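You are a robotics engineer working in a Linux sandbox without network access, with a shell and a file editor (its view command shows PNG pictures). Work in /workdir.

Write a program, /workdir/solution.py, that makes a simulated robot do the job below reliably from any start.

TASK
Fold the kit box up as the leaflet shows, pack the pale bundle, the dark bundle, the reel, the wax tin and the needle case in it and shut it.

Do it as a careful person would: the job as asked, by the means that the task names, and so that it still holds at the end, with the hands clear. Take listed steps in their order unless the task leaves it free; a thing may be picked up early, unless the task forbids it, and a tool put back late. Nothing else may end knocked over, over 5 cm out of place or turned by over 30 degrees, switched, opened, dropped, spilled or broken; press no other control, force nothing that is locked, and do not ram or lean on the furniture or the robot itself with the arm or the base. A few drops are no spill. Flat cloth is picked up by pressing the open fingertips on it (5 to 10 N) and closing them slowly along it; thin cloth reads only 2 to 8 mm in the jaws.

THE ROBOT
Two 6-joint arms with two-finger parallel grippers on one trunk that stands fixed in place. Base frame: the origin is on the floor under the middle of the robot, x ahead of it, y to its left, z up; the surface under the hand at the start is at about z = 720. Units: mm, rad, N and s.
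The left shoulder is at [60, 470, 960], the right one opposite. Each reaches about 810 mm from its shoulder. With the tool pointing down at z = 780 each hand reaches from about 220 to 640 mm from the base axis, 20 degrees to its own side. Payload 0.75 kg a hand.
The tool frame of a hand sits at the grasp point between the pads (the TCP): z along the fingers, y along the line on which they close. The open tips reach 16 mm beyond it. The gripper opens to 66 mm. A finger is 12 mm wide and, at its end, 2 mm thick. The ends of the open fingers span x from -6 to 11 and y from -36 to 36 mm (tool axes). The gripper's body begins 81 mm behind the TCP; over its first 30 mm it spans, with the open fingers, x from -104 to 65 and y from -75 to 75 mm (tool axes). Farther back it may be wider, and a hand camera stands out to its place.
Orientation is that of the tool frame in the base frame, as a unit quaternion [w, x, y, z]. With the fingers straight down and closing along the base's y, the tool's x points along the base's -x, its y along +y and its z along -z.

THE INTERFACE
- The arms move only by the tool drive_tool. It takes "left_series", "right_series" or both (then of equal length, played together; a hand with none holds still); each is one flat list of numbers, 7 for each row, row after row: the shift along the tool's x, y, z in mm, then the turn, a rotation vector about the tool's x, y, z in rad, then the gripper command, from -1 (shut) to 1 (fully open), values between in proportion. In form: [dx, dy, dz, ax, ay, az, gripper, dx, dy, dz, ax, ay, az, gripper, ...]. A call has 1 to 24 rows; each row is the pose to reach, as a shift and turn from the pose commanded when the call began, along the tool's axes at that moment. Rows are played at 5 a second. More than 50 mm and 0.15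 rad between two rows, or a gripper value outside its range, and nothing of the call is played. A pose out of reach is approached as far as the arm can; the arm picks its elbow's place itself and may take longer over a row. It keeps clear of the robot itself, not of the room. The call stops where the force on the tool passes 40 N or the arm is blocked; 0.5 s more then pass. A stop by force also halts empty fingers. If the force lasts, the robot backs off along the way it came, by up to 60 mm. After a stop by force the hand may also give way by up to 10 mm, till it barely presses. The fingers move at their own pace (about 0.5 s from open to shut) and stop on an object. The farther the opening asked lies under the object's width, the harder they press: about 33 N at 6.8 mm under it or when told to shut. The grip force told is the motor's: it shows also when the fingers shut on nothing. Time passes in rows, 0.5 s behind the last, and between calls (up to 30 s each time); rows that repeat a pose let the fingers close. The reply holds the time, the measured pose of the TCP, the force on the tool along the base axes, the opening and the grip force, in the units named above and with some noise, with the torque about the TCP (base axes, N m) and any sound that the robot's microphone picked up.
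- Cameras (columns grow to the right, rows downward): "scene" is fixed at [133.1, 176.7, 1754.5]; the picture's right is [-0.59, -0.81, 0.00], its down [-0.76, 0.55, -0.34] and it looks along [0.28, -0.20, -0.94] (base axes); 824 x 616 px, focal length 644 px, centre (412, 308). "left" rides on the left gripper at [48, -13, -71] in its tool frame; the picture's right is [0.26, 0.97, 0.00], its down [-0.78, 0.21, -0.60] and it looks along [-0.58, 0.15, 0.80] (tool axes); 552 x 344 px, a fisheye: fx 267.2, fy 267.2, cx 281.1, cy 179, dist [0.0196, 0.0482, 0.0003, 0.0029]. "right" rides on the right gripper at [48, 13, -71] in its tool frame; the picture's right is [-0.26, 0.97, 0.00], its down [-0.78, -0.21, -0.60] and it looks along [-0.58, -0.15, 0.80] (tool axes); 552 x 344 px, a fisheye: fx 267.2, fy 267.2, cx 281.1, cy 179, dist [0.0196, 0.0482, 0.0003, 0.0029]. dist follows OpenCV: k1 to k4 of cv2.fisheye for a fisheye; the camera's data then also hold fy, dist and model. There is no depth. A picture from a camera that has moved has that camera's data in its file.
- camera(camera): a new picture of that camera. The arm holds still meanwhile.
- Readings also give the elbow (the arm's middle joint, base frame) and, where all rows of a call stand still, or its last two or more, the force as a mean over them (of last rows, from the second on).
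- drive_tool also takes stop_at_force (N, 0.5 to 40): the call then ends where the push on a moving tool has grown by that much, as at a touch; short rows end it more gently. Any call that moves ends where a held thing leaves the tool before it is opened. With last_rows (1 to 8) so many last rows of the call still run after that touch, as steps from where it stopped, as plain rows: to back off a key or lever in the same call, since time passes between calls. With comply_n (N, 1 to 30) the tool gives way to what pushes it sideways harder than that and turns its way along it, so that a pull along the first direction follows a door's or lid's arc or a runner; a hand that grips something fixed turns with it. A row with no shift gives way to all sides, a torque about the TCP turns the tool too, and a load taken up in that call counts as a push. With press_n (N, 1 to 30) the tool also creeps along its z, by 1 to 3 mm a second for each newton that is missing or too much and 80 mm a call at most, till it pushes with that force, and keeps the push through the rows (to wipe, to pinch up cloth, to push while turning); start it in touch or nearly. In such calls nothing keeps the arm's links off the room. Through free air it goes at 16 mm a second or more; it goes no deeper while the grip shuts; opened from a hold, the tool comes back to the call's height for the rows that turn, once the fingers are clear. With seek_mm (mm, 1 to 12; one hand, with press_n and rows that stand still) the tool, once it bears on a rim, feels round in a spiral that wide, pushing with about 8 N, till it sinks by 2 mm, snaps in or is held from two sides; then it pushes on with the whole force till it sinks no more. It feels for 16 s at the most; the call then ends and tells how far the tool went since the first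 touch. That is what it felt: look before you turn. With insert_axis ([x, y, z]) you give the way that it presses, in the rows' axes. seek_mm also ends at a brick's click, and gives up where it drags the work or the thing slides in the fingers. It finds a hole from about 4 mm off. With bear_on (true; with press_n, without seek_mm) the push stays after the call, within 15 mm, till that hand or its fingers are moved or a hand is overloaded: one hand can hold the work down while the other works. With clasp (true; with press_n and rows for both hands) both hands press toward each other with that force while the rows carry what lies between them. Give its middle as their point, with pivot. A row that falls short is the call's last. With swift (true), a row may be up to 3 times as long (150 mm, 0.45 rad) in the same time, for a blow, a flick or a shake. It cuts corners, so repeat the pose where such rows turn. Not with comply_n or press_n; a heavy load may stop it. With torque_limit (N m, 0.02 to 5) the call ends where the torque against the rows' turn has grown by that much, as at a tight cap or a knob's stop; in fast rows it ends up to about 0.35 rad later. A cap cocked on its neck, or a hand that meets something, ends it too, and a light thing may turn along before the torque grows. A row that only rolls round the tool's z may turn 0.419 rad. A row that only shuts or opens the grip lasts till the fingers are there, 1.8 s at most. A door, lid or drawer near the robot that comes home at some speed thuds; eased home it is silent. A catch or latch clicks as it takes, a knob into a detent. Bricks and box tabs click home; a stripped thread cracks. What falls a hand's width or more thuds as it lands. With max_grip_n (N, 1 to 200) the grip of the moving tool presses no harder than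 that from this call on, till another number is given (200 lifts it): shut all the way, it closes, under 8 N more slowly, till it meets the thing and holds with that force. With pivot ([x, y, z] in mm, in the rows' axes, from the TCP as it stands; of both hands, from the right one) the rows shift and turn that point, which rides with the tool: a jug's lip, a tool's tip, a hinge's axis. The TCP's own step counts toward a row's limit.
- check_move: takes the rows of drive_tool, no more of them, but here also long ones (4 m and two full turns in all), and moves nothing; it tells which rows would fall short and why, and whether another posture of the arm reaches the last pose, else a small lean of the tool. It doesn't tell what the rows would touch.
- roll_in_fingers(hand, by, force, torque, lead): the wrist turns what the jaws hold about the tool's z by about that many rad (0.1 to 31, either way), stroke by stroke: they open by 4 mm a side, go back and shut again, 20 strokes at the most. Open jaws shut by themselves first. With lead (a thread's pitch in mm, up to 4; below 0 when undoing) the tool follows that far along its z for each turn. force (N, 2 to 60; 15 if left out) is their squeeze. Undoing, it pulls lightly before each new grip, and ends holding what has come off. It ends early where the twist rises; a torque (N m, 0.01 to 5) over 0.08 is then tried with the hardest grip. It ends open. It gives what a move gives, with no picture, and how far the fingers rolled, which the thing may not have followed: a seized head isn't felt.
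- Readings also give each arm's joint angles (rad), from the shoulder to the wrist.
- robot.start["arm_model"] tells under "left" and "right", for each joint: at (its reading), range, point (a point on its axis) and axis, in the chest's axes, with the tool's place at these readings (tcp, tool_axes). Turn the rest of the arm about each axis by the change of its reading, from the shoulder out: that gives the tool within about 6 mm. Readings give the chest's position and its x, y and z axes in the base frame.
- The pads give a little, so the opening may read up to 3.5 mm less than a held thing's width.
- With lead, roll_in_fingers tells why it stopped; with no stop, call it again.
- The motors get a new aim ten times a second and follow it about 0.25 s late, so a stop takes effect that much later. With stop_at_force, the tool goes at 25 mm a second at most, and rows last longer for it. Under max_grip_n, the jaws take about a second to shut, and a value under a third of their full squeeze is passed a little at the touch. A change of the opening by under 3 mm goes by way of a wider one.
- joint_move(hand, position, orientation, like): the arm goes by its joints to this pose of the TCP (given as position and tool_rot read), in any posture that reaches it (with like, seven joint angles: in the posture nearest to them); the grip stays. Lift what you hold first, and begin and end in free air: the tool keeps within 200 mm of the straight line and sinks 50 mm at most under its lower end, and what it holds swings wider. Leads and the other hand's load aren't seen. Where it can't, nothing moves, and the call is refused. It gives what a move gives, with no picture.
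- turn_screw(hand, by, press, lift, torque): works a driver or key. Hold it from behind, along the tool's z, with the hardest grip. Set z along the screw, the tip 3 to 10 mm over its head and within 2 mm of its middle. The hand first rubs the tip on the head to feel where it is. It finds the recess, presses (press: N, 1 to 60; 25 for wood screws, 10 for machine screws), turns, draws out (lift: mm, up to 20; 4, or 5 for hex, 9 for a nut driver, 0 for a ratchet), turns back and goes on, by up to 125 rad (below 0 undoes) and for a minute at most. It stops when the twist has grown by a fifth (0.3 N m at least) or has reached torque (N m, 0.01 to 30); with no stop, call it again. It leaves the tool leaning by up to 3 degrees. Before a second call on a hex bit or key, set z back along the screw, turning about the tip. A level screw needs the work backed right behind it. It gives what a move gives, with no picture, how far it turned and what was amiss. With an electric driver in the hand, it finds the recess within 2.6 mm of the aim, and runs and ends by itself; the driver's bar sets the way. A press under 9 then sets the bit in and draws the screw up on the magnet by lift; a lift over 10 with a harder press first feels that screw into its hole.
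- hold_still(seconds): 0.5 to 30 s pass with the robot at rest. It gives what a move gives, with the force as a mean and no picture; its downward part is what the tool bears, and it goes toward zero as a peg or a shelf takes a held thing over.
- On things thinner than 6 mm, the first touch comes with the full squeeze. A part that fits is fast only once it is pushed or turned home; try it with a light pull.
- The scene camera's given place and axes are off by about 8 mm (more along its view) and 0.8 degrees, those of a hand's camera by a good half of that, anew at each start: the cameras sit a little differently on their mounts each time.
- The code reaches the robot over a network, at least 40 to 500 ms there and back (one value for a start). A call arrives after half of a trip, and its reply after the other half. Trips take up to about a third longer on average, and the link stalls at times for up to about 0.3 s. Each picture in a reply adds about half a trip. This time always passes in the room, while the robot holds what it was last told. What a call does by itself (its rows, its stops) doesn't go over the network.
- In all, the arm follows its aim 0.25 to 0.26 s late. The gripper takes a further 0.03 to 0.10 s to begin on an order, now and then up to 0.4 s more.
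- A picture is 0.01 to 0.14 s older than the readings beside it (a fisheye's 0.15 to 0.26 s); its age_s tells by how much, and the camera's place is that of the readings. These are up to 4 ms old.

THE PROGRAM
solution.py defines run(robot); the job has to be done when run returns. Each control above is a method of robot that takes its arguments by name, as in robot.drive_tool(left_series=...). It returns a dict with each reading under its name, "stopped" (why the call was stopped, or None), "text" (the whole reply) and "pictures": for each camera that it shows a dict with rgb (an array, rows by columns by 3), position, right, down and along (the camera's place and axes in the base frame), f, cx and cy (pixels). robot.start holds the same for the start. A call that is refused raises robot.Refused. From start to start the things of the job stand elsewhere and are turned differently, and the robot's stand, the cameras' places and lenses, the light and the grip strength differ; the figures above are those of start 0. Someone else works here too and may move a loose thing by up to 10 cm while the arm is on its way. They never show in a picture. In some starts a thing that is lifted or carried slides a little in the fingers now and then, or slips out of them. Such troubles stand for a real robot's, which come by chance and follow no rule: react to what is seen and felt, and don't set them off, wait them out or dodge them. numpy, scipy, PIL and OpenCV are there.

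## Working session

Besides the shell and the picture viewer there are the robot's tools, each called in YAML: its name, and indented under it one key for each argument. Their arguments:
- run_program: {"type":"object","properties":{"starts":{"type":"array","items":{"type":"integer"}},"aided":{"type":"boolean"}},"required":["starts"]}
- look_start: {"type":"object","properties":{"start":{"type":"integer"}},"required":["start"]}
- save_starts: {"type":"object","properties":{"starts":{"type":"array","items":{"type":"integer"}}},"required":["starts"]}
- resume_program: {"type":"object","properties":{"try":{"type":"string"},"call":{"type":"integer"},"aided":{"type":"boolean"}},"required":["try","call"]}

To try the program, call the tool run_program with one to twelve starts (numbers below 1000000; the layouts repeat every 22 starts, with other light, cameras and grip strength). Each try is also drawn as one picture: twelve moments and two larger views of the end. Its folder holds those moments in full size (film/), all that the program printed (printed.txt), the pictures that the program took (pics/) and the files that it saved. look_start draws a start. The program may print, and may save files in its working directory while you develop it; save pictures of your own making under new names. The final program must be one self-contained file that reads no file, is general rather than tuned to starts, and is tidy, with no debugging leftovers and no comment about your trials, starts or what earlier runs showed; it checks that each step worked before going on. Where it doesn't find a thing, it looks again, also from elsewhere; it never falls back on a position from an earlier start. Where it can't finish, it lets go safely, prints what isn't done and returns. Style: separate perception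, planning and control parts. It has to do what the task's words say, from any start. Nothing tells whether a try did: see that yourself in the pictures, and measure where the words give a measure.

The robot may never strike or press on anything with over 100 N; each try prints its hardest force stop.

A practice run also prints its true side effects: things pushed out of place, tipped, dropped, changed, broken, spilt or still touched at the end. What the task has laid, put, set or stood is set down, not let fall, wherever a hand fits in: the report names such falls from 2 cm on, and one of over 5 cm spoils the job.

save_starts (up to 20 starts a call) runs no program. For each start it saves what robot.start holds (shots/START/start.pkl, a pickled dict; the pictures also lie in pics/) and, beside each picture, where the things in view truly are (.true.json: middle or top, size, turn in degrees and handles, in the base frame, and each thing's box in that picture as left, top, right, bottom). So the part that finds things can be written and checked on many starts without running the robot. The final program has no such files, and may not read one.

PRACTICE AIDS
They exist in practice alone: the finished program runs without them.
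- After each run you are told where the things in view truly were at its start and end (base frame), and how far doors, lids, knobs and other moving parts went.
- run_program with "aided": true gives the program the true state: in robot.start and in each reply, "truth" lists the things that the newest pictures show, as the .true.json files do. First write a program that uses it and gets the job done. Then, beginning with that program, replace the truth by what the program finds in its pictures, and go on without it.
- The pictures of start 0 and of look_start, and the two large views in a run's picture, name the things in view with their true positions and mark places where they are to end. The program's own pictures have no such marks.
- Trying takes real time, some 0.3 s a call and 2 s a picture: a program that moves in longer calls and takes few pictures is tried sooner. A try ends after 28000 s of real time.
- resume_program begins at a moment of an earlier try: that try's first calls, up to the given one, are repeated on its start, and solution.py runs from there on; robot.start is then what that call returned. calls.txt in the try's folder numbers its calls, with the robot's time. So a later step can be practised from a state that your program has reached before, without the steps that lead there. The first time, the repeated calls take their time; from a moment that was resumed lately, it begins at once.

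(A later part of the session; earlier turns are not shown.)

```bash
cd /workdir; cat src/30_arm.py src/40_vision.py
```

```text
# ======================================================================================
# The arms: kinematics, and how the true arm differs from its readings
# ======================================================================================

TIP = vec(3.5, 0.0, 16.0)
OPEN = 66.0
USED_JOINTS = [0, 1, 3, 4, 5, 6]


def reported_pose(reply, hand):
    w, x, y, z = reply[hand + "_tool_rot"]
    return pose(Rotation.from_quat([x, y, z, w]).as_matrix(), reply[hand + "_position"])


def aim(direction, closing, point, at=TIP):
    """Tool pose with the fingers along `direction`, closing along `closing`, and the tool's point `at` on `point`."""
    z = unit(direction)
    y = unit(closing - z * (z @ closing))
    axes = np.stack([np.cross(y, z), y, z], axis=1)
    return pose(axes, point - axes @ at)


def camera_pose(picture):
    axes = np.stack([picture["right"], picture["down"], picture["along"]], axis=1)
    return pose(Rotation.from_matrix(axes).as_matrix(), picture["position"])


def hand_balls(side):
    """Balls (x, y, z, radius) that cover the shut hand, and how each moves along y per mm of opening."""
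    balls = []
    for s in SIGNS:
        for depth, count in ((2, 3), (7, 3), (14, 3), (24, 3), (37, 2), (54, 2), (76, 2)):
            radius = 1.5 + 0.165 * depth
            balls += [(x, s * (0.09 * depth + radius - 0.5), 16 - depth, radius, s / 2)
                      for x in np.linspace(radius - 1.25 - 0.36 * min(depth, 60), 8.25 + 0.2 * depth - radius, count)]
    balls += [(x, y, -96, 16, 0) for x in (-10, 10) for y in np.linspace(-64, 64, 7)]
    balls += [(0, 0, z, 31, 0) for z in (-125, -150, -175, -200)]
    balls += [(x, y, z, 17, 0) for x, z in ((-90, -108), (-72, -118), (-97, -122), (-45, -125)) for y in (-11, 11)]
    balls += [(54, -13 * side, -78, 13, 0), (36, -13 * side, -92, 12, 0)]
    return np.array(balls)[:, :4], np.array(balls)[:, 4:] * (0, 1, 0, 0)


class Arm:
    """Joints: heading, lean of the upper arm from upright, bend of the elbow, and the wrist's roll, pitch and spin.

    `errors` holds the joints' zero errors (degrees), then a nudge of the shoulder and one of the camera's mount.
    """

    SPREAD = vec(1, 1, 1, 2.5, 2.5, 3, 6, 6, 5, 0.4, 0.4, 0.4, 4, 4, 4, 0.5, 0.5, 0.5)
    TOOL_AXES = pose(np.array([[0, 0, 1], [0, 1, 0], [-1, 0, 0]]))
    LOW = vec(-3.0, -1.55, 0.25, -2.95, 0.2, -2.95)
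    HIGH = vec(3.0, 1.36, 2.8, 2.95, 2.1, 2.95)
    MASSES = ((1, (0, 0, 208), 0.79), (2, (105, 0, 0), 0.32), (3, (-48, 0, 0), 0.41), (4, (47, 0, 0), 0.115),
              (5, (90, 0, 15), 0.7))

    def __init__(self, hand, start):
        model = start["arm_model"][hand]
        points = np.array(model["point"])[USED_JOINTS]
        self.side = 1 if hand == "left" else -1
        self.shoulder = points[1] + start["chest position"]
        self.upper, self.fore, self.hand = (np.linalg.norm(a - b) for a, b in (
            (points[2], points[1]), (points[4], points[2]), (points[4], model["tcp"])))
        self.mount = inverse(reported_pose(start, hand)) @ camera_pose(start["pictures"][hand])
        self.errors = np.zeros(18)
        self.balls, self.spread = hand_balls(self.side)

    def links(self, q):
        """Frames at the six joints and at the tool, as the robot believes them."""
        steps = ((EZ, q[0], self.shoulder), (EY, q[1], 0 * EX), (EY, q[2] - np.pi / 2, self.upper * EZ),
                 (EX, q[3], self.fore * EX), (EY, q[4], 0 * EX), (EX, q[5], 0 * EX))
        frames = list(itertools.accumulate((pose(spin(axis * angle), shift) for axis, angle, shift in steps), np.matmul))
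        return frames + [frames[-1] @ pose(position=self.hand * EX) @ self.TOOL_AXES]

    @staticmethod
    def joint_axes(frames):
        return np.array([frame[:3, k] for frame, k in zip(frames, (2, 1, 1, 0, 1, 0))])

    def solve(self, tool, near=None):
        """Joint angles for a believed tool pose; the wrist's pitch is positive unless `near` is closer to its twin."""
        wrist = tool[:3, 3] - self.hand * tool[:3, 2] - self.shoulder
        span = np.linalg.norm(wrist)
        lift, bend = np.arccos(np.clip([
            (self.upper ** 2 + span ** 2 - self.fore ** 2) / (2 * self.upper * span),
            (span ** 2 - self.upper ** 2 - self.fore ** 2) / (2 * self.upper * self.fore)], -1, 1))
        heading, lean = np.arctan2(wrist[1], wrist[0]), np.arccos(wrist[2] / span) - lift
        m = (spin(EZ * heading) @ spin(EY * (lean + bend - np.pi / 2))).T @ tool[:3, :3] @ self.TOOL_AXES[:3, :3].T
        q = vec(heading, lean, bend, np.arctan2(m[1, 0], -m[2, 0]), np.arccos(np.clip(m[0, 0], -1, 1)),
                np.arctan2(m[0, 1], m[0, 2]))
        if near is None:
            return q
        twins = np.array([q, q * [1, 1, 1, 1, -1, 1] + [0, 0, 0, np.pi, 0, np.pi]])
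        twins = near + wrap(twins - near, 2 * np.pi)
        return twins[np.argmin(abs(twins - near).sum(1))]

    def seat(self):
        return pose(position=self.shoulder) @ nudge(self.errors[6:12]) @ pose(position=-self.shoulder)

    def true_links(self, q):
        seat = self.seat()
        return [seat @ frame for frame in self.links(q + np.radians(self.errors[:6]))]

    def true_tool(self, q):
        return self.true_links(q)[-1]

    def true_mount(self):
        return pose(position=self.errors[12:15]) @ self.mount @ nudge(np.r_[0, 0, 0, self.errors[15:]])

    def joints_for(self, tool, near=None):
        """The readings at which the true tool has this pose."""
        zero = np.radians(self.errors[:6])
        return self.solve(inverse(self.seat()) @ tool, None if near is None else near + zero) - zero

    def margin(self, q):
        """How far (rad) the nearest joint is from the end of its comfortable range."""
        return min((q - self.LOW).min(), (self.HIGH - q).min())

    def body(self, q, opening):
        """Balls (x, y, z, radius) that cover the hand and the forearm."""
        frames, balls = self.true_links(q), self.balls + opening * self.spread
        forearm = np.linspace(frames[4][:3, 3], frames[2][:3, 3], 9)[1:]
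        return np.r_[np.c_[carry(frames[-1], balls[:, :3]), balls[:, 3]], np.c_[forearm, np.full(8, 32)]]

    def torques(self, frames, point, force):
        """Joint torques (N m) of a force at a point of the hand."""
        levers = point - np.array([frame[:3, 3] for frame in frames[:6]])
        return (np.cross(levers, force) * self.joint_axes(frames)).sum(1) / 1000

    def weight(self, frames):
        """Joint torques of the arm's own weight."""
        total = np.zeros(6)
        for link, offset, mass in self.MASSES:
            total[:link + 1] += self.torques(frames, carry(frames[link], offset), -9.81 * mass * EZ)[:link + 1]
        return total

    def true_camera(self, reported):
        """True pose of the hand's camera from the reported one, and its motion per unit of each error."""
        frames = self.true_links(self.solve(reported @ inverse(self.mount)))
        camera = frames[-1] @ self.true_mount()
        turns = np.radians(self.joint_axes(frames))
        joints = np.r_[np.cross([frame[:3, 3] for frame in frames[:6]], turns).T, turns.T]
        seat = twists(pose(position=frames[0][:3, 3]))
        return camera, np.c_[joints, seat, twists(frames[-1])[:, :3], twists(camera)[:, 3:]]


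class SceneCamera:
    SPREAD = vec(8, 8, 14, 0.8, 0.8, 0.8)

    def __init__(self):
        self.errors = np.zeros(6)

    def true_camera(self, reported):
        camera = reported @ nudge(self.errors)
        return camera, twists(camera)


# ======================================================================================
# Perception: pictures and edges
# ======================================================================================

Edges = namedtuple("Edges", "points seen normals owners")


class View:
    """A picture, its lens and the planes in which edges are sought."""

    def __init__(self, camera, picture):
        self.camera, self.lens, self.reported = camera, picture, camera_pose(picture)
        self.rgb = picture["rgb"].astype(np.float32)
        red, green, blue = cv2.split(cv2.GaussianBlur(self.rgb, (0, 0), 0.8))
        self.light, self.warmth = red + green + blue, red - blue
        self.tint = self.warmth / (self.light + 30)

    def project(self, eye, points):
        """Pixels of points in the room, seen from the camera pose `eye`."""
        lens, local = self.lens, (points - eye[:3, 3]) @ eye[:3, :3]
        if lens.get("model") == "fisheye":
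            radius = np.hypot(local[..., 0], local[..., 1]) + 1e-9
            angle = np.minimum(np.arctan2(radius, local[..., 2]), 1.5)
            scale = self._fisheye(angle) / radius
        else:
            scale = 1 / np.maximum(local[..., 2], 1)
        return local[..., :2] * scale[..., None] * (lens["f"], lens.get("fy", lens["f"])) + (lens["cx"], lens["cy"])

    def _fisheye(self, angle):
        return angle * np.polyval([*self.lens["dist"][::-1], 1], angle ** 2)

    def shows(self, pixels, border=4):
        size = np.array(self.light.shape[::-1])
        return ((pixels >= border) & (pixels < size - border)).all(-1)

    @staticmethod
    def sample(plane, pixels):
        grid = pixels.astype(np.float32).reshape(len(pixels), -1, 2)
        values = cv2.remap(plane, grid, None, cv2.INTER_LINEAR, borderMode=cv2.BORDER_REPLICATE)
        return values.reshape(pixels.shape[:-1] + plane.shape[2:])

    def across(self, eye, points, tangents, outward):
        """Pixels of edge points and the unit directions, in the picture, that lead outward across the edges."""
        pixels = self.project(eye, points)
        along = unit(self.project(eye, points + tangents) - pixels)
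        normals = along[:, ::-1] * (1, -1)
        return pixels, normals * np.sign(((self.project(eye, points + outward) - pixels) * normals).sum(1))[:, None]

    def misfit(self, eye, edges, points=None):
        """Pixel misfit of matched edges, and its change per unit twist of the points."""
        points = edges.points if points is None else points
        pixels = self.project(eye, points)
        slope = np.stack([((self.project(eye, points + step) - pixels) * edges.normals).sum(1) for step in np.eye(3)], 1)
        return ((edges.seen - pixels) * edges.normals).sum(1), np.c_[slope, np.cross(points, slope)]


def strongest_step(steps, allowed, offsets, least):
    """Offset of the strongest allowed step in each row (nearer ones are preferred), and whether there is one."""
    score = np.where(allowed, steps * (1 - 0.3 * (offsets / offsets[-1]) ** 2), 0)
    rows, best = np.arange(len(score)), np.clip(score.argmax(1), 1, len(offsets) - 2)
    before, peak, after = (steps[rows, best + k] for k in (-1, 0, 1))
    shift = np.clip((before - after) / np.minimum(2 * (before - 2 * peak + after), -1e-3), -0.5, 0.5)
    return offsets[best] + shift * (offsets[1] - offsets[0]), score[rows, best] > least


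def card_rim(view, eye, box):
    """The card's visible edges: points, tangents, outward directions, owning panels, and which stand against the room."""
    frames, origin = box.frames(), eye[:3, 3]
    parts = [(carry(frame, RIMS[name][0]), RIMS[name][1] @ frame[:3, :3].T,
              np.tile(frame[:3, 2], (len(RIMS[name][0]), 1)), np.full(len(RIMS[name][0]), index))
             for index, (name, frame) in enumerate(frames.items())]
    points, normals, faces, owners = (np.concatenate(column) for column in zip(*parts))
    tangents = np.cross(faces, normals)
    outward = unit(np.cross(points - origin, tangents))
    outward *= np.sign((outward * normals).sum(1))[:, None]
    distance = np.linalg.norm(points - origin, axis=1)
    seen = box.first_hit(origin, points - 0.5 * normals, frames) > distance - 4
    points = points + faces * np.sign((faces * outward).sum(1))[:, None] * THICK / 2
    seen &= view.shows(view.project(eye, points)) & ((points - origin) @ eye[:3, 2] > 20)
    free = np.isinf(box.first_hit(origin, points + outward * (distance * 4 / view.lens["f"])[:, None], frames))
    return tuple(column[seen] for column in (points, tangents, outward, owners, free))


def match_outline(view, eye, box, window):
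    """Match the card's outline against the room to steps from card colour to a cooler one."""
    points, tangents, outward, owners, free = card_rim(view, eye, box)
    points, tangents, outward, owners = points[free], tangents[free], outward[free], owners[free]
    if not len(points):
        return Edges(points, points[:, :2], points[:, :2], owners)
    pixels, normals = view.across(eye, points, tangents, outward)
    offsets = np.arange(-window - 4, window + 4.1, 0.5)
    line = pixels[:, None] + offsets[:, None] * normals[:, None]
    warmth, tint, light = (view.sample(plane, line) for plane in (view.warmth, view.tint, view.light))
    inner, outer = np.s_[:, :-16], np.s_[:, 16:]
    allowed = ((tint[inner] > 0.11) & (tint[inner] - tint[outer] > 0.1) & (tint[outer] < 0.1)
               & (light[outer] > 0.33 * light[inner]) & view.shows(line[outer], 1) & view.shows(line[inner], 1))
    offset, found = strongest_step(warmth[:, 6:-10] - warmth[:, 10:-6], allowed, offsets[8:-8], 8)
    return Edges(*(column[found] for column in (points, pixels + normals * offset[:, None], normals, owners)))


def robust_step(misfit, slopes, scale, offset, spread):
    """Least-squares step that discounts misfits beyond `scale` pixels; `offset` and `spread` give the prior."""
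    step, prior = np.zeros(len(spread)), np.diag(1 / np.asarray(spread, float) ** 2)
    for widen in (3, 2, 1.4, 1, 1):
        weights = 1 / (1 + ((misfit - slopes @ step) / (scale * widen)) ** 2) ** 2 / max(scale, 1) ** 2
        step = np.linalg.solve(slopes.T @ (slopes * weights[:, None]) + prior,
                               slopes.T @ (weights * misfit) - prior @ offset)
    return step


def align_view(view, eye, box, windows):
    """Move the camera pose `eye` till the card's outline fits the picture; gives the edges that fit."""
    moved = np.zeros(6)
    for window in windows:
        now = eye @ nudge(moved)
        edges = match_outline(view, now, box, window)
        misfit, slopes = view.misfit(now, edges)
        moved += robust_step(misfit, -slopes @ twists(now), window / 4, moved, vec(8, 8, 8, 2.5, 2.5, 2.5))
    good = abs(view.misfit(eye @ nudge(moved), edges)[0]) < 1.5
    return Edges(*(column[good] for column in edges))


def _finger_edges():
    """Points, tangents and outward directions of the open fingertips' outlines, in the tool frame."""
    rows = []
    for s in SIGNS:
        near, far = TIP + vec(4.75, s * OPEN / 2, 0), TIP + vec(-4.75, s * OPEN / 2, 0)
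        lines = ((far, EX, (1.5, 8), -s * EY),
                 (far + 0.15 * s * EY, vec(-0.363, 0.1 * s, -1), (2, 22), -EX),
                 (near + 3.97 * s * EY, vec(0.202, 0.442 * s, -1), (2, 14), EX))
        rows += [(start + along * t, unit(along), outward)
                 for start, along, span, outward in lines for t in np.linspace(*span, 8)]
    return tuple(np.array(column) for column in zip(*rows))


FINGER_EDGES = _finger_edges()


def match_fingers(views, mount):
    """Match the dark fingertips, which stand still in all of a hand's pictures, against what passes behind them."""
    view, (points, tangents, outward) = views[0], FINGER_EDGES
    plane = cv2.GaussianBlur(np.percentile([v.rgb[..., 0] for v in views], 70, axis=0).astype(np.float32), (0, 0), 0.7)
    shift = np.zeros(3)
    for window in (24, 16, 10, 6, 3, 3):
        eye = pose(position=shift) @ mount
        pixels, normals = view.across(eye, points, tangents, outward)
        offsets = np.arange(-window - 1, window + 1.1, 0.5)
        light = view.sample(plane, pixels[:, None] + offsets[:, None] * normals[:, None])
        offset, found = strongest_step(light[:, 4:] - light[:, :-4], True, offsets[2:-2], 12)
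        edges = Edges(points[found], (pixels + normals * offset[:, None])[found], normals[found], found[found])
        misfit, slopes = view.misfit(eye, edges)
        shift += robust_step(misfit, -slopes[:, :3], window / 4, shift, vec(5, 5, 5))
    return edges


# ======================================================================================
# Perception: calibration against the flat card
# ======================================================================================

class Calibration:
    """Finds the errors of both arms and of the scene camera from pictures of the flat card."""

    WIDE, NARROW = (30, 30, 20, 20, 12, 12, 8, 5, 3, 3), (8, 5, 3, 3)

    def __init__(self, cameras, box):
        self.cameras, self.box = cameras, box
        self.views, self.edges, self.fingers = [], [], {}
        sizes = np.cumsum([3] + [len(camera.errors) for camera in cameras.values()])
        self.columns = {name: slice(a, b) for name, a, b in zip(cameras, sizes, sizes[1:])}

    def add(self, view):
        self.views.append(view)
        self.edges.append(self._match(view, self.WIDE))
        self._adjust()

    def finish(self):
        """Refine everything together; gives for each camera how many of its pictures fit well."""
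        for hand in HANDS:
            views = [view for view in self.views if view.camera == hand]
            self.fingers[hand] = views[0], match_fingers(views, self.cameras[hand].true_mount())
        for _ in range(2):
            self._adjust()
            self.edges = [self._match(view, self.NARROW) for view in self.views]
        self._adjust()
        good = dict.fromkeys(self.cameras, 0)
        for view, edges in zip(self.views, self.edges):
            good[view.camera] += (abs(self._misfit(view, edges)[0]) < 1.2).sum() > max(30, 0.7 * len(edges.points))
        return good

    def _match(self, view, windows):
        edges = align_view(view, self.cameras[view.camera].true_camera(view.reported)[0], self.box, windows)
        return edges._replace(points=carry(inverse(on_table(self.box.place)), edges.points))

    def _misfit(self, view, edges):
        eye, motions = self.cameras[view.camera].true_camera(view.reported)
        card = on_table(self.box.place)
        misfit, slopes = view.misfit(eye, edges, carry(card, edges.points))
        block = np.zeros((len(misfit), self.columns["scene"].stop))
        block[:, :3] = slopes @ twists(pose(position=card[:3, 3]))[:, [0, 1, 5]]
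        block[:, self.columns[view.camera]] = -slopes @ motions
        return misfit, block

    def _finger_misfit(self, hand):
        (view, edges), mount = self.fingers[hand], self.cameras[hand].true_mount()
        misfit, slopes = view.misfit(mount, edges)
        block = np.zeros((len(misfit), self.columns["scene"].stop))
        block[:, self.columns[hand]][:, 12:] = -slopes @ np.c_[np.eye(6)[:, :3], twists(mount)[:, 3:]]
        return misfit, block

    def _adjust(self):
        spread = np.concatenate([(100, 100, 30)] + [3 * camera.SPREAD for camera in self.cameras.values()])
        for scale in (20, 6, 2, 1):
            rows = [self._misfit(view, edges) for view, edges in zip(self.views, self.edges)]
            rows += [self._finger_misfit(hand) for hand in self.fingers] * 3
            errors = np.concatenate([np.zeros(3)] + [camera.errors for camera in self.cameras.values()])
            step = robust_step(*(np.concatenate(column) for column in zip(*rows)), scale, errors, spread)
            self.box.place += step[:3]
            for name, camera in self.cameras.items():
                camera.errors += step[self.columns[name]]
```

```bash
cd /workdir; cat src/60_plan.py src/70_control.py
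```

```text
# ======================================================================================
# Planning: ways through the room
# ======================================================================================

NO_PUSH = np.zeros(3)
Step = namedtuple("Step", "tool push opening pace", defaults=(NO_PUSH, None, 25.0))


class Room:
    """What the arms have to keep clear of."""

    def __init__(self):
        self.box, self.spared = None, ()

    def clearance(self, balls):
        x, y, z, radius = balls.T
        stand = np.hypot(np.maximum(x - 175, 0), np.maximum(z - 840, 0))
        leaflet = (585 + 0.4 * (z - TABLE) - x) * 0.93
        gaps = [z - TABLE - 25, stand, leaflet]
        if self.box:
            gaps.append(self.box.distance(balls[:, :3]))
        return np.min(gaps, axis=0) - radius


def gap_between(balls, others):
    gaps = np.linalg.norm(balls[:, None, :3] - others[:, :3], axis=2) - others[:, 3]
    return gaps.min(1) - balls[:, 3]


def resting_posture(arm):
    return arm.joints_for(aim(-EZ, EY, vec(330, 380 * arm.side, 930)))


def plan_route(arm, start, end, opening, room, others, enough=22.0):
    """Postures that lead from `start` to `end`, over and round what is in the way."""
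    def clearance(postures):
        balls = np.concatenate([arm.body(q, opening) for q in postures])
        return min(room.clearance(balls).min(), gap_between(balls, others).min())

    def lifted(q, lift):
        return q - vec(0, lift, 0, 0, 0, 0)

    rest, lifts = resting_posture(arm), (0.1, 0.2, 0.35)
    routes = ([[end]] + [[lifted((start + end) / 2, lift), end] for lift in lifts]
              + [[lifted(start, lift), lifted(end, lift), end] for lift in lifts]
              + [[rest, end]] + [[lifted(start, lift), rest, lifted(end, lift), end] for lift in lifts])
    wanted, gaps = min(enough, clearance([start, end]) - 1), []
    for route in routes:
        gaps.append(clearance(np.concatenate([np.linspace(a, b, 2 + int(abs(a - b).max() / 0.12))
                                              for a, b in zip([start] + route, route)])))
        if gaps[-1] >= wanted:
            break
    return routes[int(np.argmax(gaps))]


def calibration_postures(arm, box, start, count=13):
    """Varied postures that show the flat card to a hand's camera, ordered into a short tour from `start`."""
    random, card = np.random.default_rng(0), on_table(box.place)
    postures = []
    for _ in range(6000):
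        tip = carry(card, random.uniform((-120, -190, 60), (120, 300, 170)))
        tilt = turn(EX, random.uniform(-40, 40)) @ turn(EY, random.uniform(-40, 40)) @ turn(EZ, random.uniform(-180, 180))
        tool = aim(-tilt[:, 2], tilt[:, 1], tip)
        eye, ray = carry(tool, arm.mount[:3, 3]), tool[:3, :3] @ vec(-0.35, 0, 0.93)
        spot = carry(inverse(card), eye + ray * (TABLE - eye[2]) / ray[2])
        body = carry(tool, vec(0, 0, -110))
        if (280 < tip[0] < 540 and 270 < body[0] < 500 and arm.side * body[1] > -150
                and ray[2] < -0.5 and abs(spot[0]) < 90 and -130 < spot[1] < 260):
            q = arm.joints_for(tool)
            if arm.margin(q) > 0.2 and abs(q[3]) < 1.5 and abs(q[5]) < 2.6:
                postures.append(q)
        if len(postures) == 12 * count:
            break
    postures = np.array(postures)
    scaled = postures / postures.std(0)
    chosen = [int(np.argmin(abs(postures - start).sum(1)))]
    while len(chosen) < count:
        chosen.append(int(np.linalg.norm(scaled[:, None] - scaled[chosen], axis=2).min(1).argmax()))
    tour = [chosen.pop(0)]
    while chosen:
        tour.append(chosen.pop(int(abs(postures[chosen] - postures[tour[-1]]).max(1).argmin())))
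    return postures[tour]
# ======================================================================================
# Control: driving the arms
# ======================================================================================

Aim = namedtuple("Aim", "joints opening push")


class Drive:
    """One arm's commands. Its joints sag and stick, so each command leads the angles that are wanted."""

    SAG = np.radians(vec(0, 0.142, 0.12, 0, 0, 0))
    FRICTION = np.radians(vec(0.1, 0.3, 0.48, 0.2, 0.25, 0.22))
    LOAD_FRICTION = np.radians(vec(0, 0.075, 0, 0, 0, 0))
    STIFFNESS = vec(60, 300, 300, 40, 50, 30)

    def __init__(self, arm, joints):
        self.arm = arm
        self.aim = Aim(joints, OPEN, NO_PUSH)
        self.command, self.known = None, False
        self.sense = np.zeros(6)
        self.trim = np.zeros((2, 6))

    def advance(self, goal):
        """The believed tool pose to command so that the arm comes to the next aim."""
        self.sense = np.clip(self.sense + (goal.joints - self.aim.joints) / np.radians(0.03), -1, 1)
        self.aim = goal
        frames = self.arm.links(goal.joints)
        weight = self.arm.weight(frames)
        lead = (0.85 * self.sense * (self.FRICTION + self.LOAD_FRICTION * abs(weight)) - self.SAG * weight
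                + (self.trim[1] * (1 + self.sense) + self.trim[0] * (1 - self.sense)) / 2
                + self.arm.torques(frames, carry(frames[-1], TIP), goal.push) / self.STIFFNESS)
        return self.arm.links(goal.joints + lead)[-1]

    def lose_track(self, joints, tool):
        """After a stop the command lies about where the tool is."""
        self.aim, self.command, self.known = Aim(joints, self.aim.opening, NO_PUSH), tool, False

    def learn(self, joints, gain):
        """Take up what a free move fell short by."""
        short = self.aim.joints - joints
        self.trim = np.clip(self.trim + gain * short * np.array([self.sense < -0.9, self.sense > 0.9]), -0.012, 0.012)


class Rig:
    """Both arms, moved in the room's true coordinates."""

    def __init__(self, robot):
        self.robot, self.reply, self.room = robot, robot.start, Room()
        self.arms = {hand: Arm(hand, robot.start) for hand in HANDS}
        self.drives = {hand: Drive(arm, arm.solve(reported_pose(self.reply, hand))) for hand, arm in self.arms.items()}

    def joints(self, hand):
        return self.arms[hand].solve(reported_pose(self.reply, hand), self.drives[hand].aim.joints)

    def tool(self, hand):
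        """Where the tool is."""
        return self.arms[hand].true_tool(self.joints(hand))

    def goal(self, hand):
        """Where the tool was last sent."""
        return self.arms[hand].true_tool(self.drives[hand].aim.joints)

    def lag(self, hand):
        return carry(self.tool(hand), TIP) - carry(self.goal(hand), TIP)

    def width(self, hand):
        return self.reply[hand + "_grip_width"]

    def anchor(self, hand):
        """Make the commanded pose known: rows are relative to it, and a stop changes it."""
        drive = self.drives[hand]
        command = drive.advance(drive.aim._replace(joints=self.joints(hand), push=NO_PUSH))
        x, y, z, w = Rotation.from_matrix(command[:3, :3]).as_quat().tolist()
        self.reply = self.robot.joint_move(hand=hand, position=command[:3, 3].tolist(), orientation=[w, x, y, z],
                                           like=list(self.reply[hand + "_joint angles"]))
        drive.command, drive.known = command, True

    def play(self, aims, **options):
        """Play each hand's aims, five a second; tells whether all were played."""
        rows = self._commands(aims)
        for first in range(0, len(rows), 24):
            series = {hand + "_series": [] for hand in aims}
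            for hand in aims:
                drive, origin = self.drives[hand], inverse(self.drives[hand].command)
                for drive.command, opening in (row[hand] for row in rows[first:first + 24]):
                    step, grip = origin @ drive.command, np.clip(2 * opening / OPEN - 1, -1, 1)
                    series[hand + "_series"] += np.r_[step[:3, 3], rotation_vector(step[:3, :3]), grip].tolist()
            self.reply = self.robot.drive_tool(**series, **options)
            if self.reply["stopped"] or "short by" in self.reply["text"]:
                for hand in aims:
                    self.drives[hand].lose_track(self.joints(hand), reported_pose(self.reply, hand))
                return False
        return True

    def _commands(self, aims):
        """Each row's commanded pose and opening for each hand; rows that would step too far are split."""
        last, rows = {hand: self.drives[hand].command for hand in aims}, []
        for k in range(max(len(series) for series in aims.values())):
            goals = {hand: series[min(k, len(series) - 1)] for hand, series in aims.items()}
            steps = {hand: inverse(last[hand]) @ self.drives[hand].advance(goal) for hand, goal in goals.items()}
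            parts = 1 + int(max(max(np.linalg.norm(step[:3, 3]) / 47, np.linalg.norm(rotation_vector(step[:3, :3])) / 0.14)
                                for step in steps.values()))
            rows += [{hand: (last[hand] @ part_of(steps[hand], (part + 1) / parts), goals[hand].opening) for hand in aims}
                     for part in range(parts)]
            last = {hand: rows[-1][hand][0] for hand in aims}
        return rows

    def line(self, hand, *steps):
        """Aims along straight lines through the steps."""
        arm, aims = self.arms[hand], [self.drives[hand].aim]
        for step in steps:
            last = aims[-1]
            previous = arm.true_tool(last.joints)
            start, shift = carry(previous, TIP), carry(step.tool, TIP) - carry(previous, TIP)
            rotation = rotation_vector(previous[:3, :3].T @ step.tool[:3, :3])
            opening = last.opening if step.opening is None else step.opening
            count = 1 + int(max(np.linalg.norm(shift) / step.pace, np.linalg.norm(rotation) / min(0.11, step.pace / 60),
                                np.linalg.norm(step.push - last.push) / 9))
            for share in np.arange(1, count + 1) / count:
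                axes = previous[:3, :3] @ spin(rotation * share)
                aims.append(Aim(arm.joints_for(pose(axes, start + shift * share - axes @ TIP), aims[-1].joints),
                                last.opening + (opening - last.opening) * share,
                                last.push + (step.push - last.push) * share))
        return aims[1:]

    def swing(self, hand, postures, opening):
        """Aims along straight lines in joint space."""
        arm, joints = self.arms[hand], [self.drives[hand].aim.joints]
        for posture in postures:
            tools = [arm.links(q)[-1] for q in np.linspace(joints[-1], posture, 13)]
            steps = [inverse(a) @ b for a, b in zip(tools, tools[1:])]
            rows = max(max(np.linalg.norm(step[:3, 3]) / 32, np.linalg.norm(rotation_vector(step[:3, :3])) / 0.1)
                       for step in steps)
            joints += list(np.linspace(joints[-1], posture, int(12 * rows) + 2)[1:])
        return [Aim(q, opening, NO_PUSH) for q in joints[1:]]

    def move(self, hand, *steps, **options):
        return self.play({hand: self.line(hand, *steps)}, **options)

    def accept(self, hand):
        """Take where a hand has got to as where it was sent."""
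        self.drives[hand].aim = self.drives[hand].aim._replace(joints=self.joints(hand))

    def body(self, hand):
        last = self.drives[hand].aim
        return self.arms[hand].body(last.joints, last.opening)

    def travel(self, hand, posture, opening=None):
        """Go through free air to a posture."""
        if not self.drives[hand].known:
            self.anchor(hand)
        last = self.drives[hand].aim
        opening = last.opening if opening is None else opening
        route = plan_route(self.arms[hand], last.joints, posture, opening, self.room, self.body(other(hand)))
        return self.play({hand: self.swing(hand, route, opening)})

    def approach(self, hand, tool, opening, height=70.0, gap=8.0):
        """Come from above to hover `gap` mm over a pose."""
        self.travel(hand, self.arms[hand].joints_for(raised(tool, height)), opening)
        self.move(hand, Step(raised(tool, gap), pace=16))
        self.settle(hand)

    def rise(self, hand, height=70.0):
        self.move(hand, Step(raised(self.tool(hand), 6), pace=6), Step(raised(self.tool(hand), height)))

    def retire(self, hand):
        self.travel(hand, resting_posture(self.arms[hand]))

    def settle(self, hand, within=0.7):
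        """Bring a free hand to where it was sent."""
        drive = self.drives[hand]
        for _ in range(4):
            if np.linalg.norm(self.lag(hand)) < within:
                break
            goal, joints = drive.aim, self.joints(hand)
            drive.learn(joints, 0.6)
            drive.aim = goal._replace(joints=joints)
            self.play({hand: [goal, goal]})

    def look(self, camera):
        if camera in HANDS:
            self.play({camera: [self.drives[camera].aim] * 2})
        return View(camera, self.robot.camera(camera=camera)["pictures"][camera])
```

```bash
cd /workdir; cat src/65_strokes.py
```

```text
# ======================================================================================
# Planning: the hands' poses and strokes on the card
# ======================================================================================

TIP_HALF, PAD_SLOPE = 4.75, 5.0
FINGER_BALLS = 36
Style = namedtuple("Style", "lean flip")
STYLES = [Style(lean, flip) for lean in range(-40, 41, 5) for flip in SIGNS]


def finger_pose(style, direction, closing, point, offset=0.0):
    """Tool pose with the fingers along `direction`, but leaning about `closing` and turned round as the style says.

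    The fingertips' foremost corners lie on a line through `point`, which is `offset` from their middle along `closing`.
    """
    fingers = turn(closing, style.lean) @ direction
    corner = TIP_HALF * np.sign(style.lean) * np.cross(fingers, closing)
    return aim(fingers, style.flip * closing, point - offset * closing - corner)


def stroke_body(arm, steps):
    return np.concatenate([arm.body(arm.joints_for(step.tool), step.opening or 0.0) for step in steps])


def comfort(arm, steps, room, others=None):
    """How well a stroke suits an arm: about the least room (mm) that its joints and its body have left."""
    steps = [steps[0]._replace(tool=raised(steps[0].tool, 60))] + steps[:-1:1 + len(steps) // 4] + steps[-1:]
    postures = np.array([arm.joints_for(step.tool) for step in steps])
    joints = 150 * min(arm.margin(q) for q in postures) - 100 * (abs(np.diff(postures, axis=0)).max() > 2)
    if joints < -20:
        return joints - 100
    bodies = np.array([arm.body(q, step.opening or 0.0) for q, step in zip(postures, steps)])
    rooms = [joints, room.clearance(bodies[:, FINGER_BALLS:].reshape(-1, 4)).min() + 10]
    if room.spared:
        fingers = bodies[:, :FINGER_BALLS].reshape(-1, 4)
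        rooms.append(2 * (room.box.distance(fingers[:, :3], room.spared) - fingers[:, 3]).min())
    if others is not None:
        rooms.append(gap_between(bodies.reshape(-1, 4), others).min())
    return -10 * np.log(np.exp(-np.array(rooms + [60]) / 10).sum()) - abs(postures[:, 5]).max()


def easiest(arm, room, plan, styles=STYLES, others=None):
    """The style in which the stroke `plan(style)` suits the arm best."""
    return max(styles, key=lambda style: comfort(arm, plan(style), room, others))


def easiest_step(arm, room, steps, others=None):
    return easiest(arm, room, lambda step: [step], steps, others)


def pressing_poses(arm, point):
    """Poses in which the shut fingers stand on a point."""
    ahead, poses = np.degrees(np.arctan2(*(point - arm.shoulder)[1::-1])), []
    for heading, lean, twist in itertools.product((-45, -20, 0, 25), (10, 22, 34, 44), range(-135, 136, 45)):
        axes = turn(EZ, ahead + arm.side * heading) @ turn(EY, -lean) @ turn(EZ, twist)
        tool = aim(-axes[:, 2], axes[:, 1], point)
        poses.append(raised(tool, TIP_HALF * abs(tool[2, 0]) + 2 * abs(tool[2, 1])))
    return [Step(tool, opening=0.0) for tool in poses]


CLAMPED = 85.0


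def clamping_poses(wall, foot):
    """Poses in which the jaws take a wall between them, with their tips on the floor at its foot."""
    return [Step(finger_pose(style, -wall.ray(CLAMPED), wall.ray(CLAMPED - 90), foot), opening=50.0) for style in STYLES]


FORK_TILT, PRELOAD, LIFT = 6.0, 11.0, 42.0


def fork_step(style, crease, point, push=NO_PUSH, opening=OPEN, pace=7):
    """The open hand, tilted outward a little, with the tip of its outer pad on `point`."""
    tool = finger_pose(style, -crease.ray(90 - FORK_TILT), crease.ray(-FORK_TILT), point, opening / 2)
    return Step(tool, push, opening, pace)


def hook_step(style, crease, edge, gap, height, push=NO_PUSH):
    """The outer pad stands `gap` outside a panel's edge, its tip `height` over the table."""
    return fork_step(style, crease, vec(*edge[:2], TABLE + height) + gap * crease.out, push, pace=4)


def lift_steps(style, crease, preload):
    """The outer pad carries a panel's edge up by friction."""
    return [fork_step(style, crease, crease.at(angle, crease.reach) - THICK / 2 * crease.ray(angle + 90),
                      crease.moment(angle) / crease.reach * crease.ray(angle + 90)
                      - preload * (1 - angle / 100) * crease.ray(angle)) for angle in np.linspace(0, LIFT, 5)[1:]]


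def sweep_step(style, crease, angle):
    """The outer pad holds the panel at this angle: first by its edge, later by its face."""
    overlap = crease.reach * np.interp(angle, (20, 70, 120, 150), (0.22, 0.29, 0.29, 0.22))
    pad, face = 90 - FORK_TILT - PAD_SLOPE, crease.ray(angle + 90)
    point = crease.at(angle, crease.reach) - overlap * crease.ray(max(angle, pad)) - THICK / 2 * face
    point[2] = max(point[2], TABLE + 2)
    lever = crease.reach - (overlap if angle > pad else 0)
    push = crease.moment(angle) / lever * face - np.interp(angle, (40, 80), (4, 2)) * crease.ray(angle)
    return fork_step(style, crease, point, push, np.interp(angle, (45, 115), (OPEN, 26)))


def ear_steps(style, box, name, overfold):
    """The inner finger takes an ear round its crease; then the jaws squeeze it against the side wall."""
    crease, radius = Crease(box, name), 36.0
    inward, side = unit(crease.up * (1, 1, 0)), Crease(box, PANELS[name].parent)
    hinge = crease.origin + side.ray(side.rest) * 2

    def step(along, inside, push=NO_PUSH, opening=None):
        opening = np.clip(inside + 24, 8, OPEN) if opening is None else opening
        point = hinge + along * crease.out + inside * inward
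        return Step(finger_pose(style, -EZ, inward, point, opening / 2), push, opening, 8)

    def round_to(angle, force):
        way = cosd(angle) * inward - sind(angle) * crease.out
        return step(radius * cosd(angle), radius * sind(angle), force * way)

    first = crease.rest - 38
    circle = [round_to(angle, crease.moment(angle + 10) / radius) for angle in np.linspace(first, 135, 9)]
    gap = 45 * np.tan(np.radians(180 - overfold)) + 1.5
    squeeze = [step(-radius, gap + 8, opening=gap + 16), step(-radius, gap, opening=gap), step(-radius, gap, opening=gap)]
    return circle, squeeze, [round_to(angle, 0) for angle in (135, 110, 85, 60)]


Chain = namedtuple("Chain", "names edge lift rise opening")
FRONT = Chain(("front", "ridge", "inner"), -LID_Y - RIDGE - INNER,
              ((4, 3, 1), (9, 6, 3), (15, 10, 5), (23, 14, 7), (38, 19, 9)),
              ((22, 12, 5), (40, 17, 7), (58, 20, 8), (74, 24, 9), (86, 30, 11)), 30.0)
BACK = Chain(("back", "lid"), LID_Y + LID + THICK / 2,
             ((2, 1), (5, 4), (10, 8), (18, 12), (30, 15)),
             ((18, 8), (32, 10), (46, 11), (60, 11), (74, 12), (86, 14), (90, 27)), OPEN)


def chain_point(box, chain, folds=(), back=0.0):
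    """A point `back` mm from the free edge of a chain of panels that have these folds."""
    return box.folded(dict(zip(chain.names, folds))).outside(chain.names[-1], chain.edge - back * np.sign(chain.edge))


def chain_lift_steps(style, box, chain):
    """The outer pad carries a chain's free edge up by friction."""
    crease, edges = Crease(box, chain.names[0]), [chain_point(box, chain, folds) for folds in chain.lift]
    return [fork_step(style, crease, edge, preload * unit(crease.origin - edge) + 1.5 * EZ)
            for edge, preload in zip(edges, (11, 10, 8, 6, 4))]


def flap_steps(style, box):
    """The jaws take the flap, which leans outward, and lift the lid by it."""
    def step(back, lid, direction, radius=20, opening=0.0):
        flap, angle = Crease(box.folded({"back": back, "lid": lid}), "flap"), direction - back - lid
        tool = finger_pose(style, -flap.ray(angle), flap.ray(angle - 90), flap.at(angle, radius))
        return Step(tool, min(0.03 * back, 1) * EZ, opening, 12)

    first = box.folds["back"], box.folds["lid"], max(sum(box.folds[name] for name in ("back", "lid", "flap")), 58)
    table = ((5, 2, 74), (12, 8, 85), (22, 12, 95), (34, 14, 103), (46, 15, 108), (55, 15, 110), (63, 15, 111))
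    return [step(*first, 55, 34.0), step(*first, 20, 34.0), step(*first)] + [step(*row) for row in table if row[0] > first[0]]


def chain_rise_steps(style, box, chain):
    """The outer pad pushes a chain along till its first panel stands."""
    crease = Crease(box, chain.names[0])
    return [fork_step(style, crease, chain_point(box, chain, folds) - 16 * crease.ray(max(sum(folds), 79)),
                      -2 * crease.out, OPEN if folds[0] < 50 else chain.opening, 14)
            for folds in chain.rise if folds[0] > crease.rest + 5]


ROLL_PIVOT = vec(1.8 - WALL_Y, WALL + THICK / 2)


def round_ridge(radius, angle):
    """Place (y, z) at this distance from the top of the upright front wall, `angle` from upright toward the inside."""
    return ROLL_PIVOT + radius * vec(sind(angle), cosd(angle))


def roll_step(style, box, place, tilt, push, sink):
    """The open hand with its inner fingertip at a place (y, z) in the box."""
    axes, inward = turn(box.way(1, 0), tilt), box.way(0, 1)
    tool = finger_pose(style, -axes @ EZ, axes @ inward, box.point(0, *place), OPEN / 2)
    return Step(tool, push * inward - sink * EZ, OPEN, 7)


def roll_up_steps(style, box):
    """The inner finger stands the front wall up and leans the inner wall over; sliding toward the ridge spares the ears."""
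    start = carry(inverse(on_table(box.place)), chain_point(box, FRONT, back=14))[1:] - (20, 0)
    rows = ((47, -35, 1, 0), (45, 8, 1, 0), (42, 43, 0, 1), (39.5, 66, 0, 2))
    return [roll_step(style, box, start, 18, 0, 0)] + [
        roll_step(style, box, round_ridge(radius, angle), 18, push, sink) for radius, angle, push, sink in rows]


def roll_down_steps(style, box, radius):
    """The finger takes the inner wall past the ears and goes down along it to its edge."""
    rows = ((round_ridge(radius - 3, 83), 18, 0, 3), (round_ridge(radius - 4.5, 100), 16, 0, 4),
            (round_ridge(radius - 4.5, 124), 10, -1, 4), ((-61, 22), 2, -2, 4), ((-61, 10), -4, -2, 3),
            ((-61, THICK), -4, -2, 4))
    return [roll_step(style, box, *row) for row in rows]


def roll_home_steps(style, box):
    """The finger pushes the inner wall's edge along the floor till the tabs drop into their slots."""
    rows = ((-63, 3.5, 6), (-70, 4, 11), (-76, 4.5, 12), (-79.4, 4.5, 12), (-79.4, 4.5, 6))
    return [roll_step(style, box, (y, z), -4, -push, 0) for y, z, push in rows]


def ridge_poses(box, outward=0):
    """Poses in which the shut fingertips stand across the ridge."""
    point = box.point(0, 3.5 - WALL_Y, WALL + THICK)
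    return [Step(aim(box.way(sind(lean), sind(outward), -cosd(lean) * cosd(outward)), box.way(flip, 0), point), opening=0.0)
            for lean in range(-30, 31, 10) for flip in SIGNS]


RAISING = ((20, 4), (32, 8), (46, 10), (62, 12), (76, 14), (88, 18), (90, 30), (90, 43), (90, 53))


def lid_step(style, box, folds, force=1.5):
    """The shut fingers hold the lid at these folds: from under its edge at first, later by its face."""
    (heading, twist), angle = style, sum(folds)
    lean = np.interp(angle, (20, 90, 180), (46, 40, 33))
    axes = turn(EZ, box.place[2] + heading - 90) @ turn(EY, -lean) @ turn(EZ, twist)
    contact, face = max(angle, 115 - lean), box.way(0, -sind(angle), cosd(angle))
    point = chain_point(box, BACK, folds) - np.interp(angle, (70, 135), (28, 80)) * box.way(0, cosd(contact), sind(contact))
    tool = aim(-axes[:, 2], axes[:, 1], point)
    return Step(shifted(tool, -TIP_HALF * abs(tool[:3, 0] @ face) * face), force * face, 0.0, 12)


def raising_steps(style, box):
    now = vec(box.folds["back"], box.folds["lid"])
    return [lid_step(style, box, folds) for folds in [now - (5, 0)] + [row for row in RAISING if sum(row) > now.sum() + 4]]


def tucking_poses(box):
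    """Poses on the ridge's inner edge in which the fingers' side slopes steeply into the box."""
    poses = []
    for side, outward in ((1, 22), (-1, 31)):
        poses += [step._replace(tool=shifted(step.tool, box.way(0, 3.8, TIP_HALF * sind(outward))))
                  for step in ridge_poses(box, outward) if side * step.tool[:3, 0] @ box.way(0, 1) > 0]
    return poses


SHUTTING_STYLES = list(itertools.product((-30, -15, 0, 15, 30), range(-180, 180, 45)))
```

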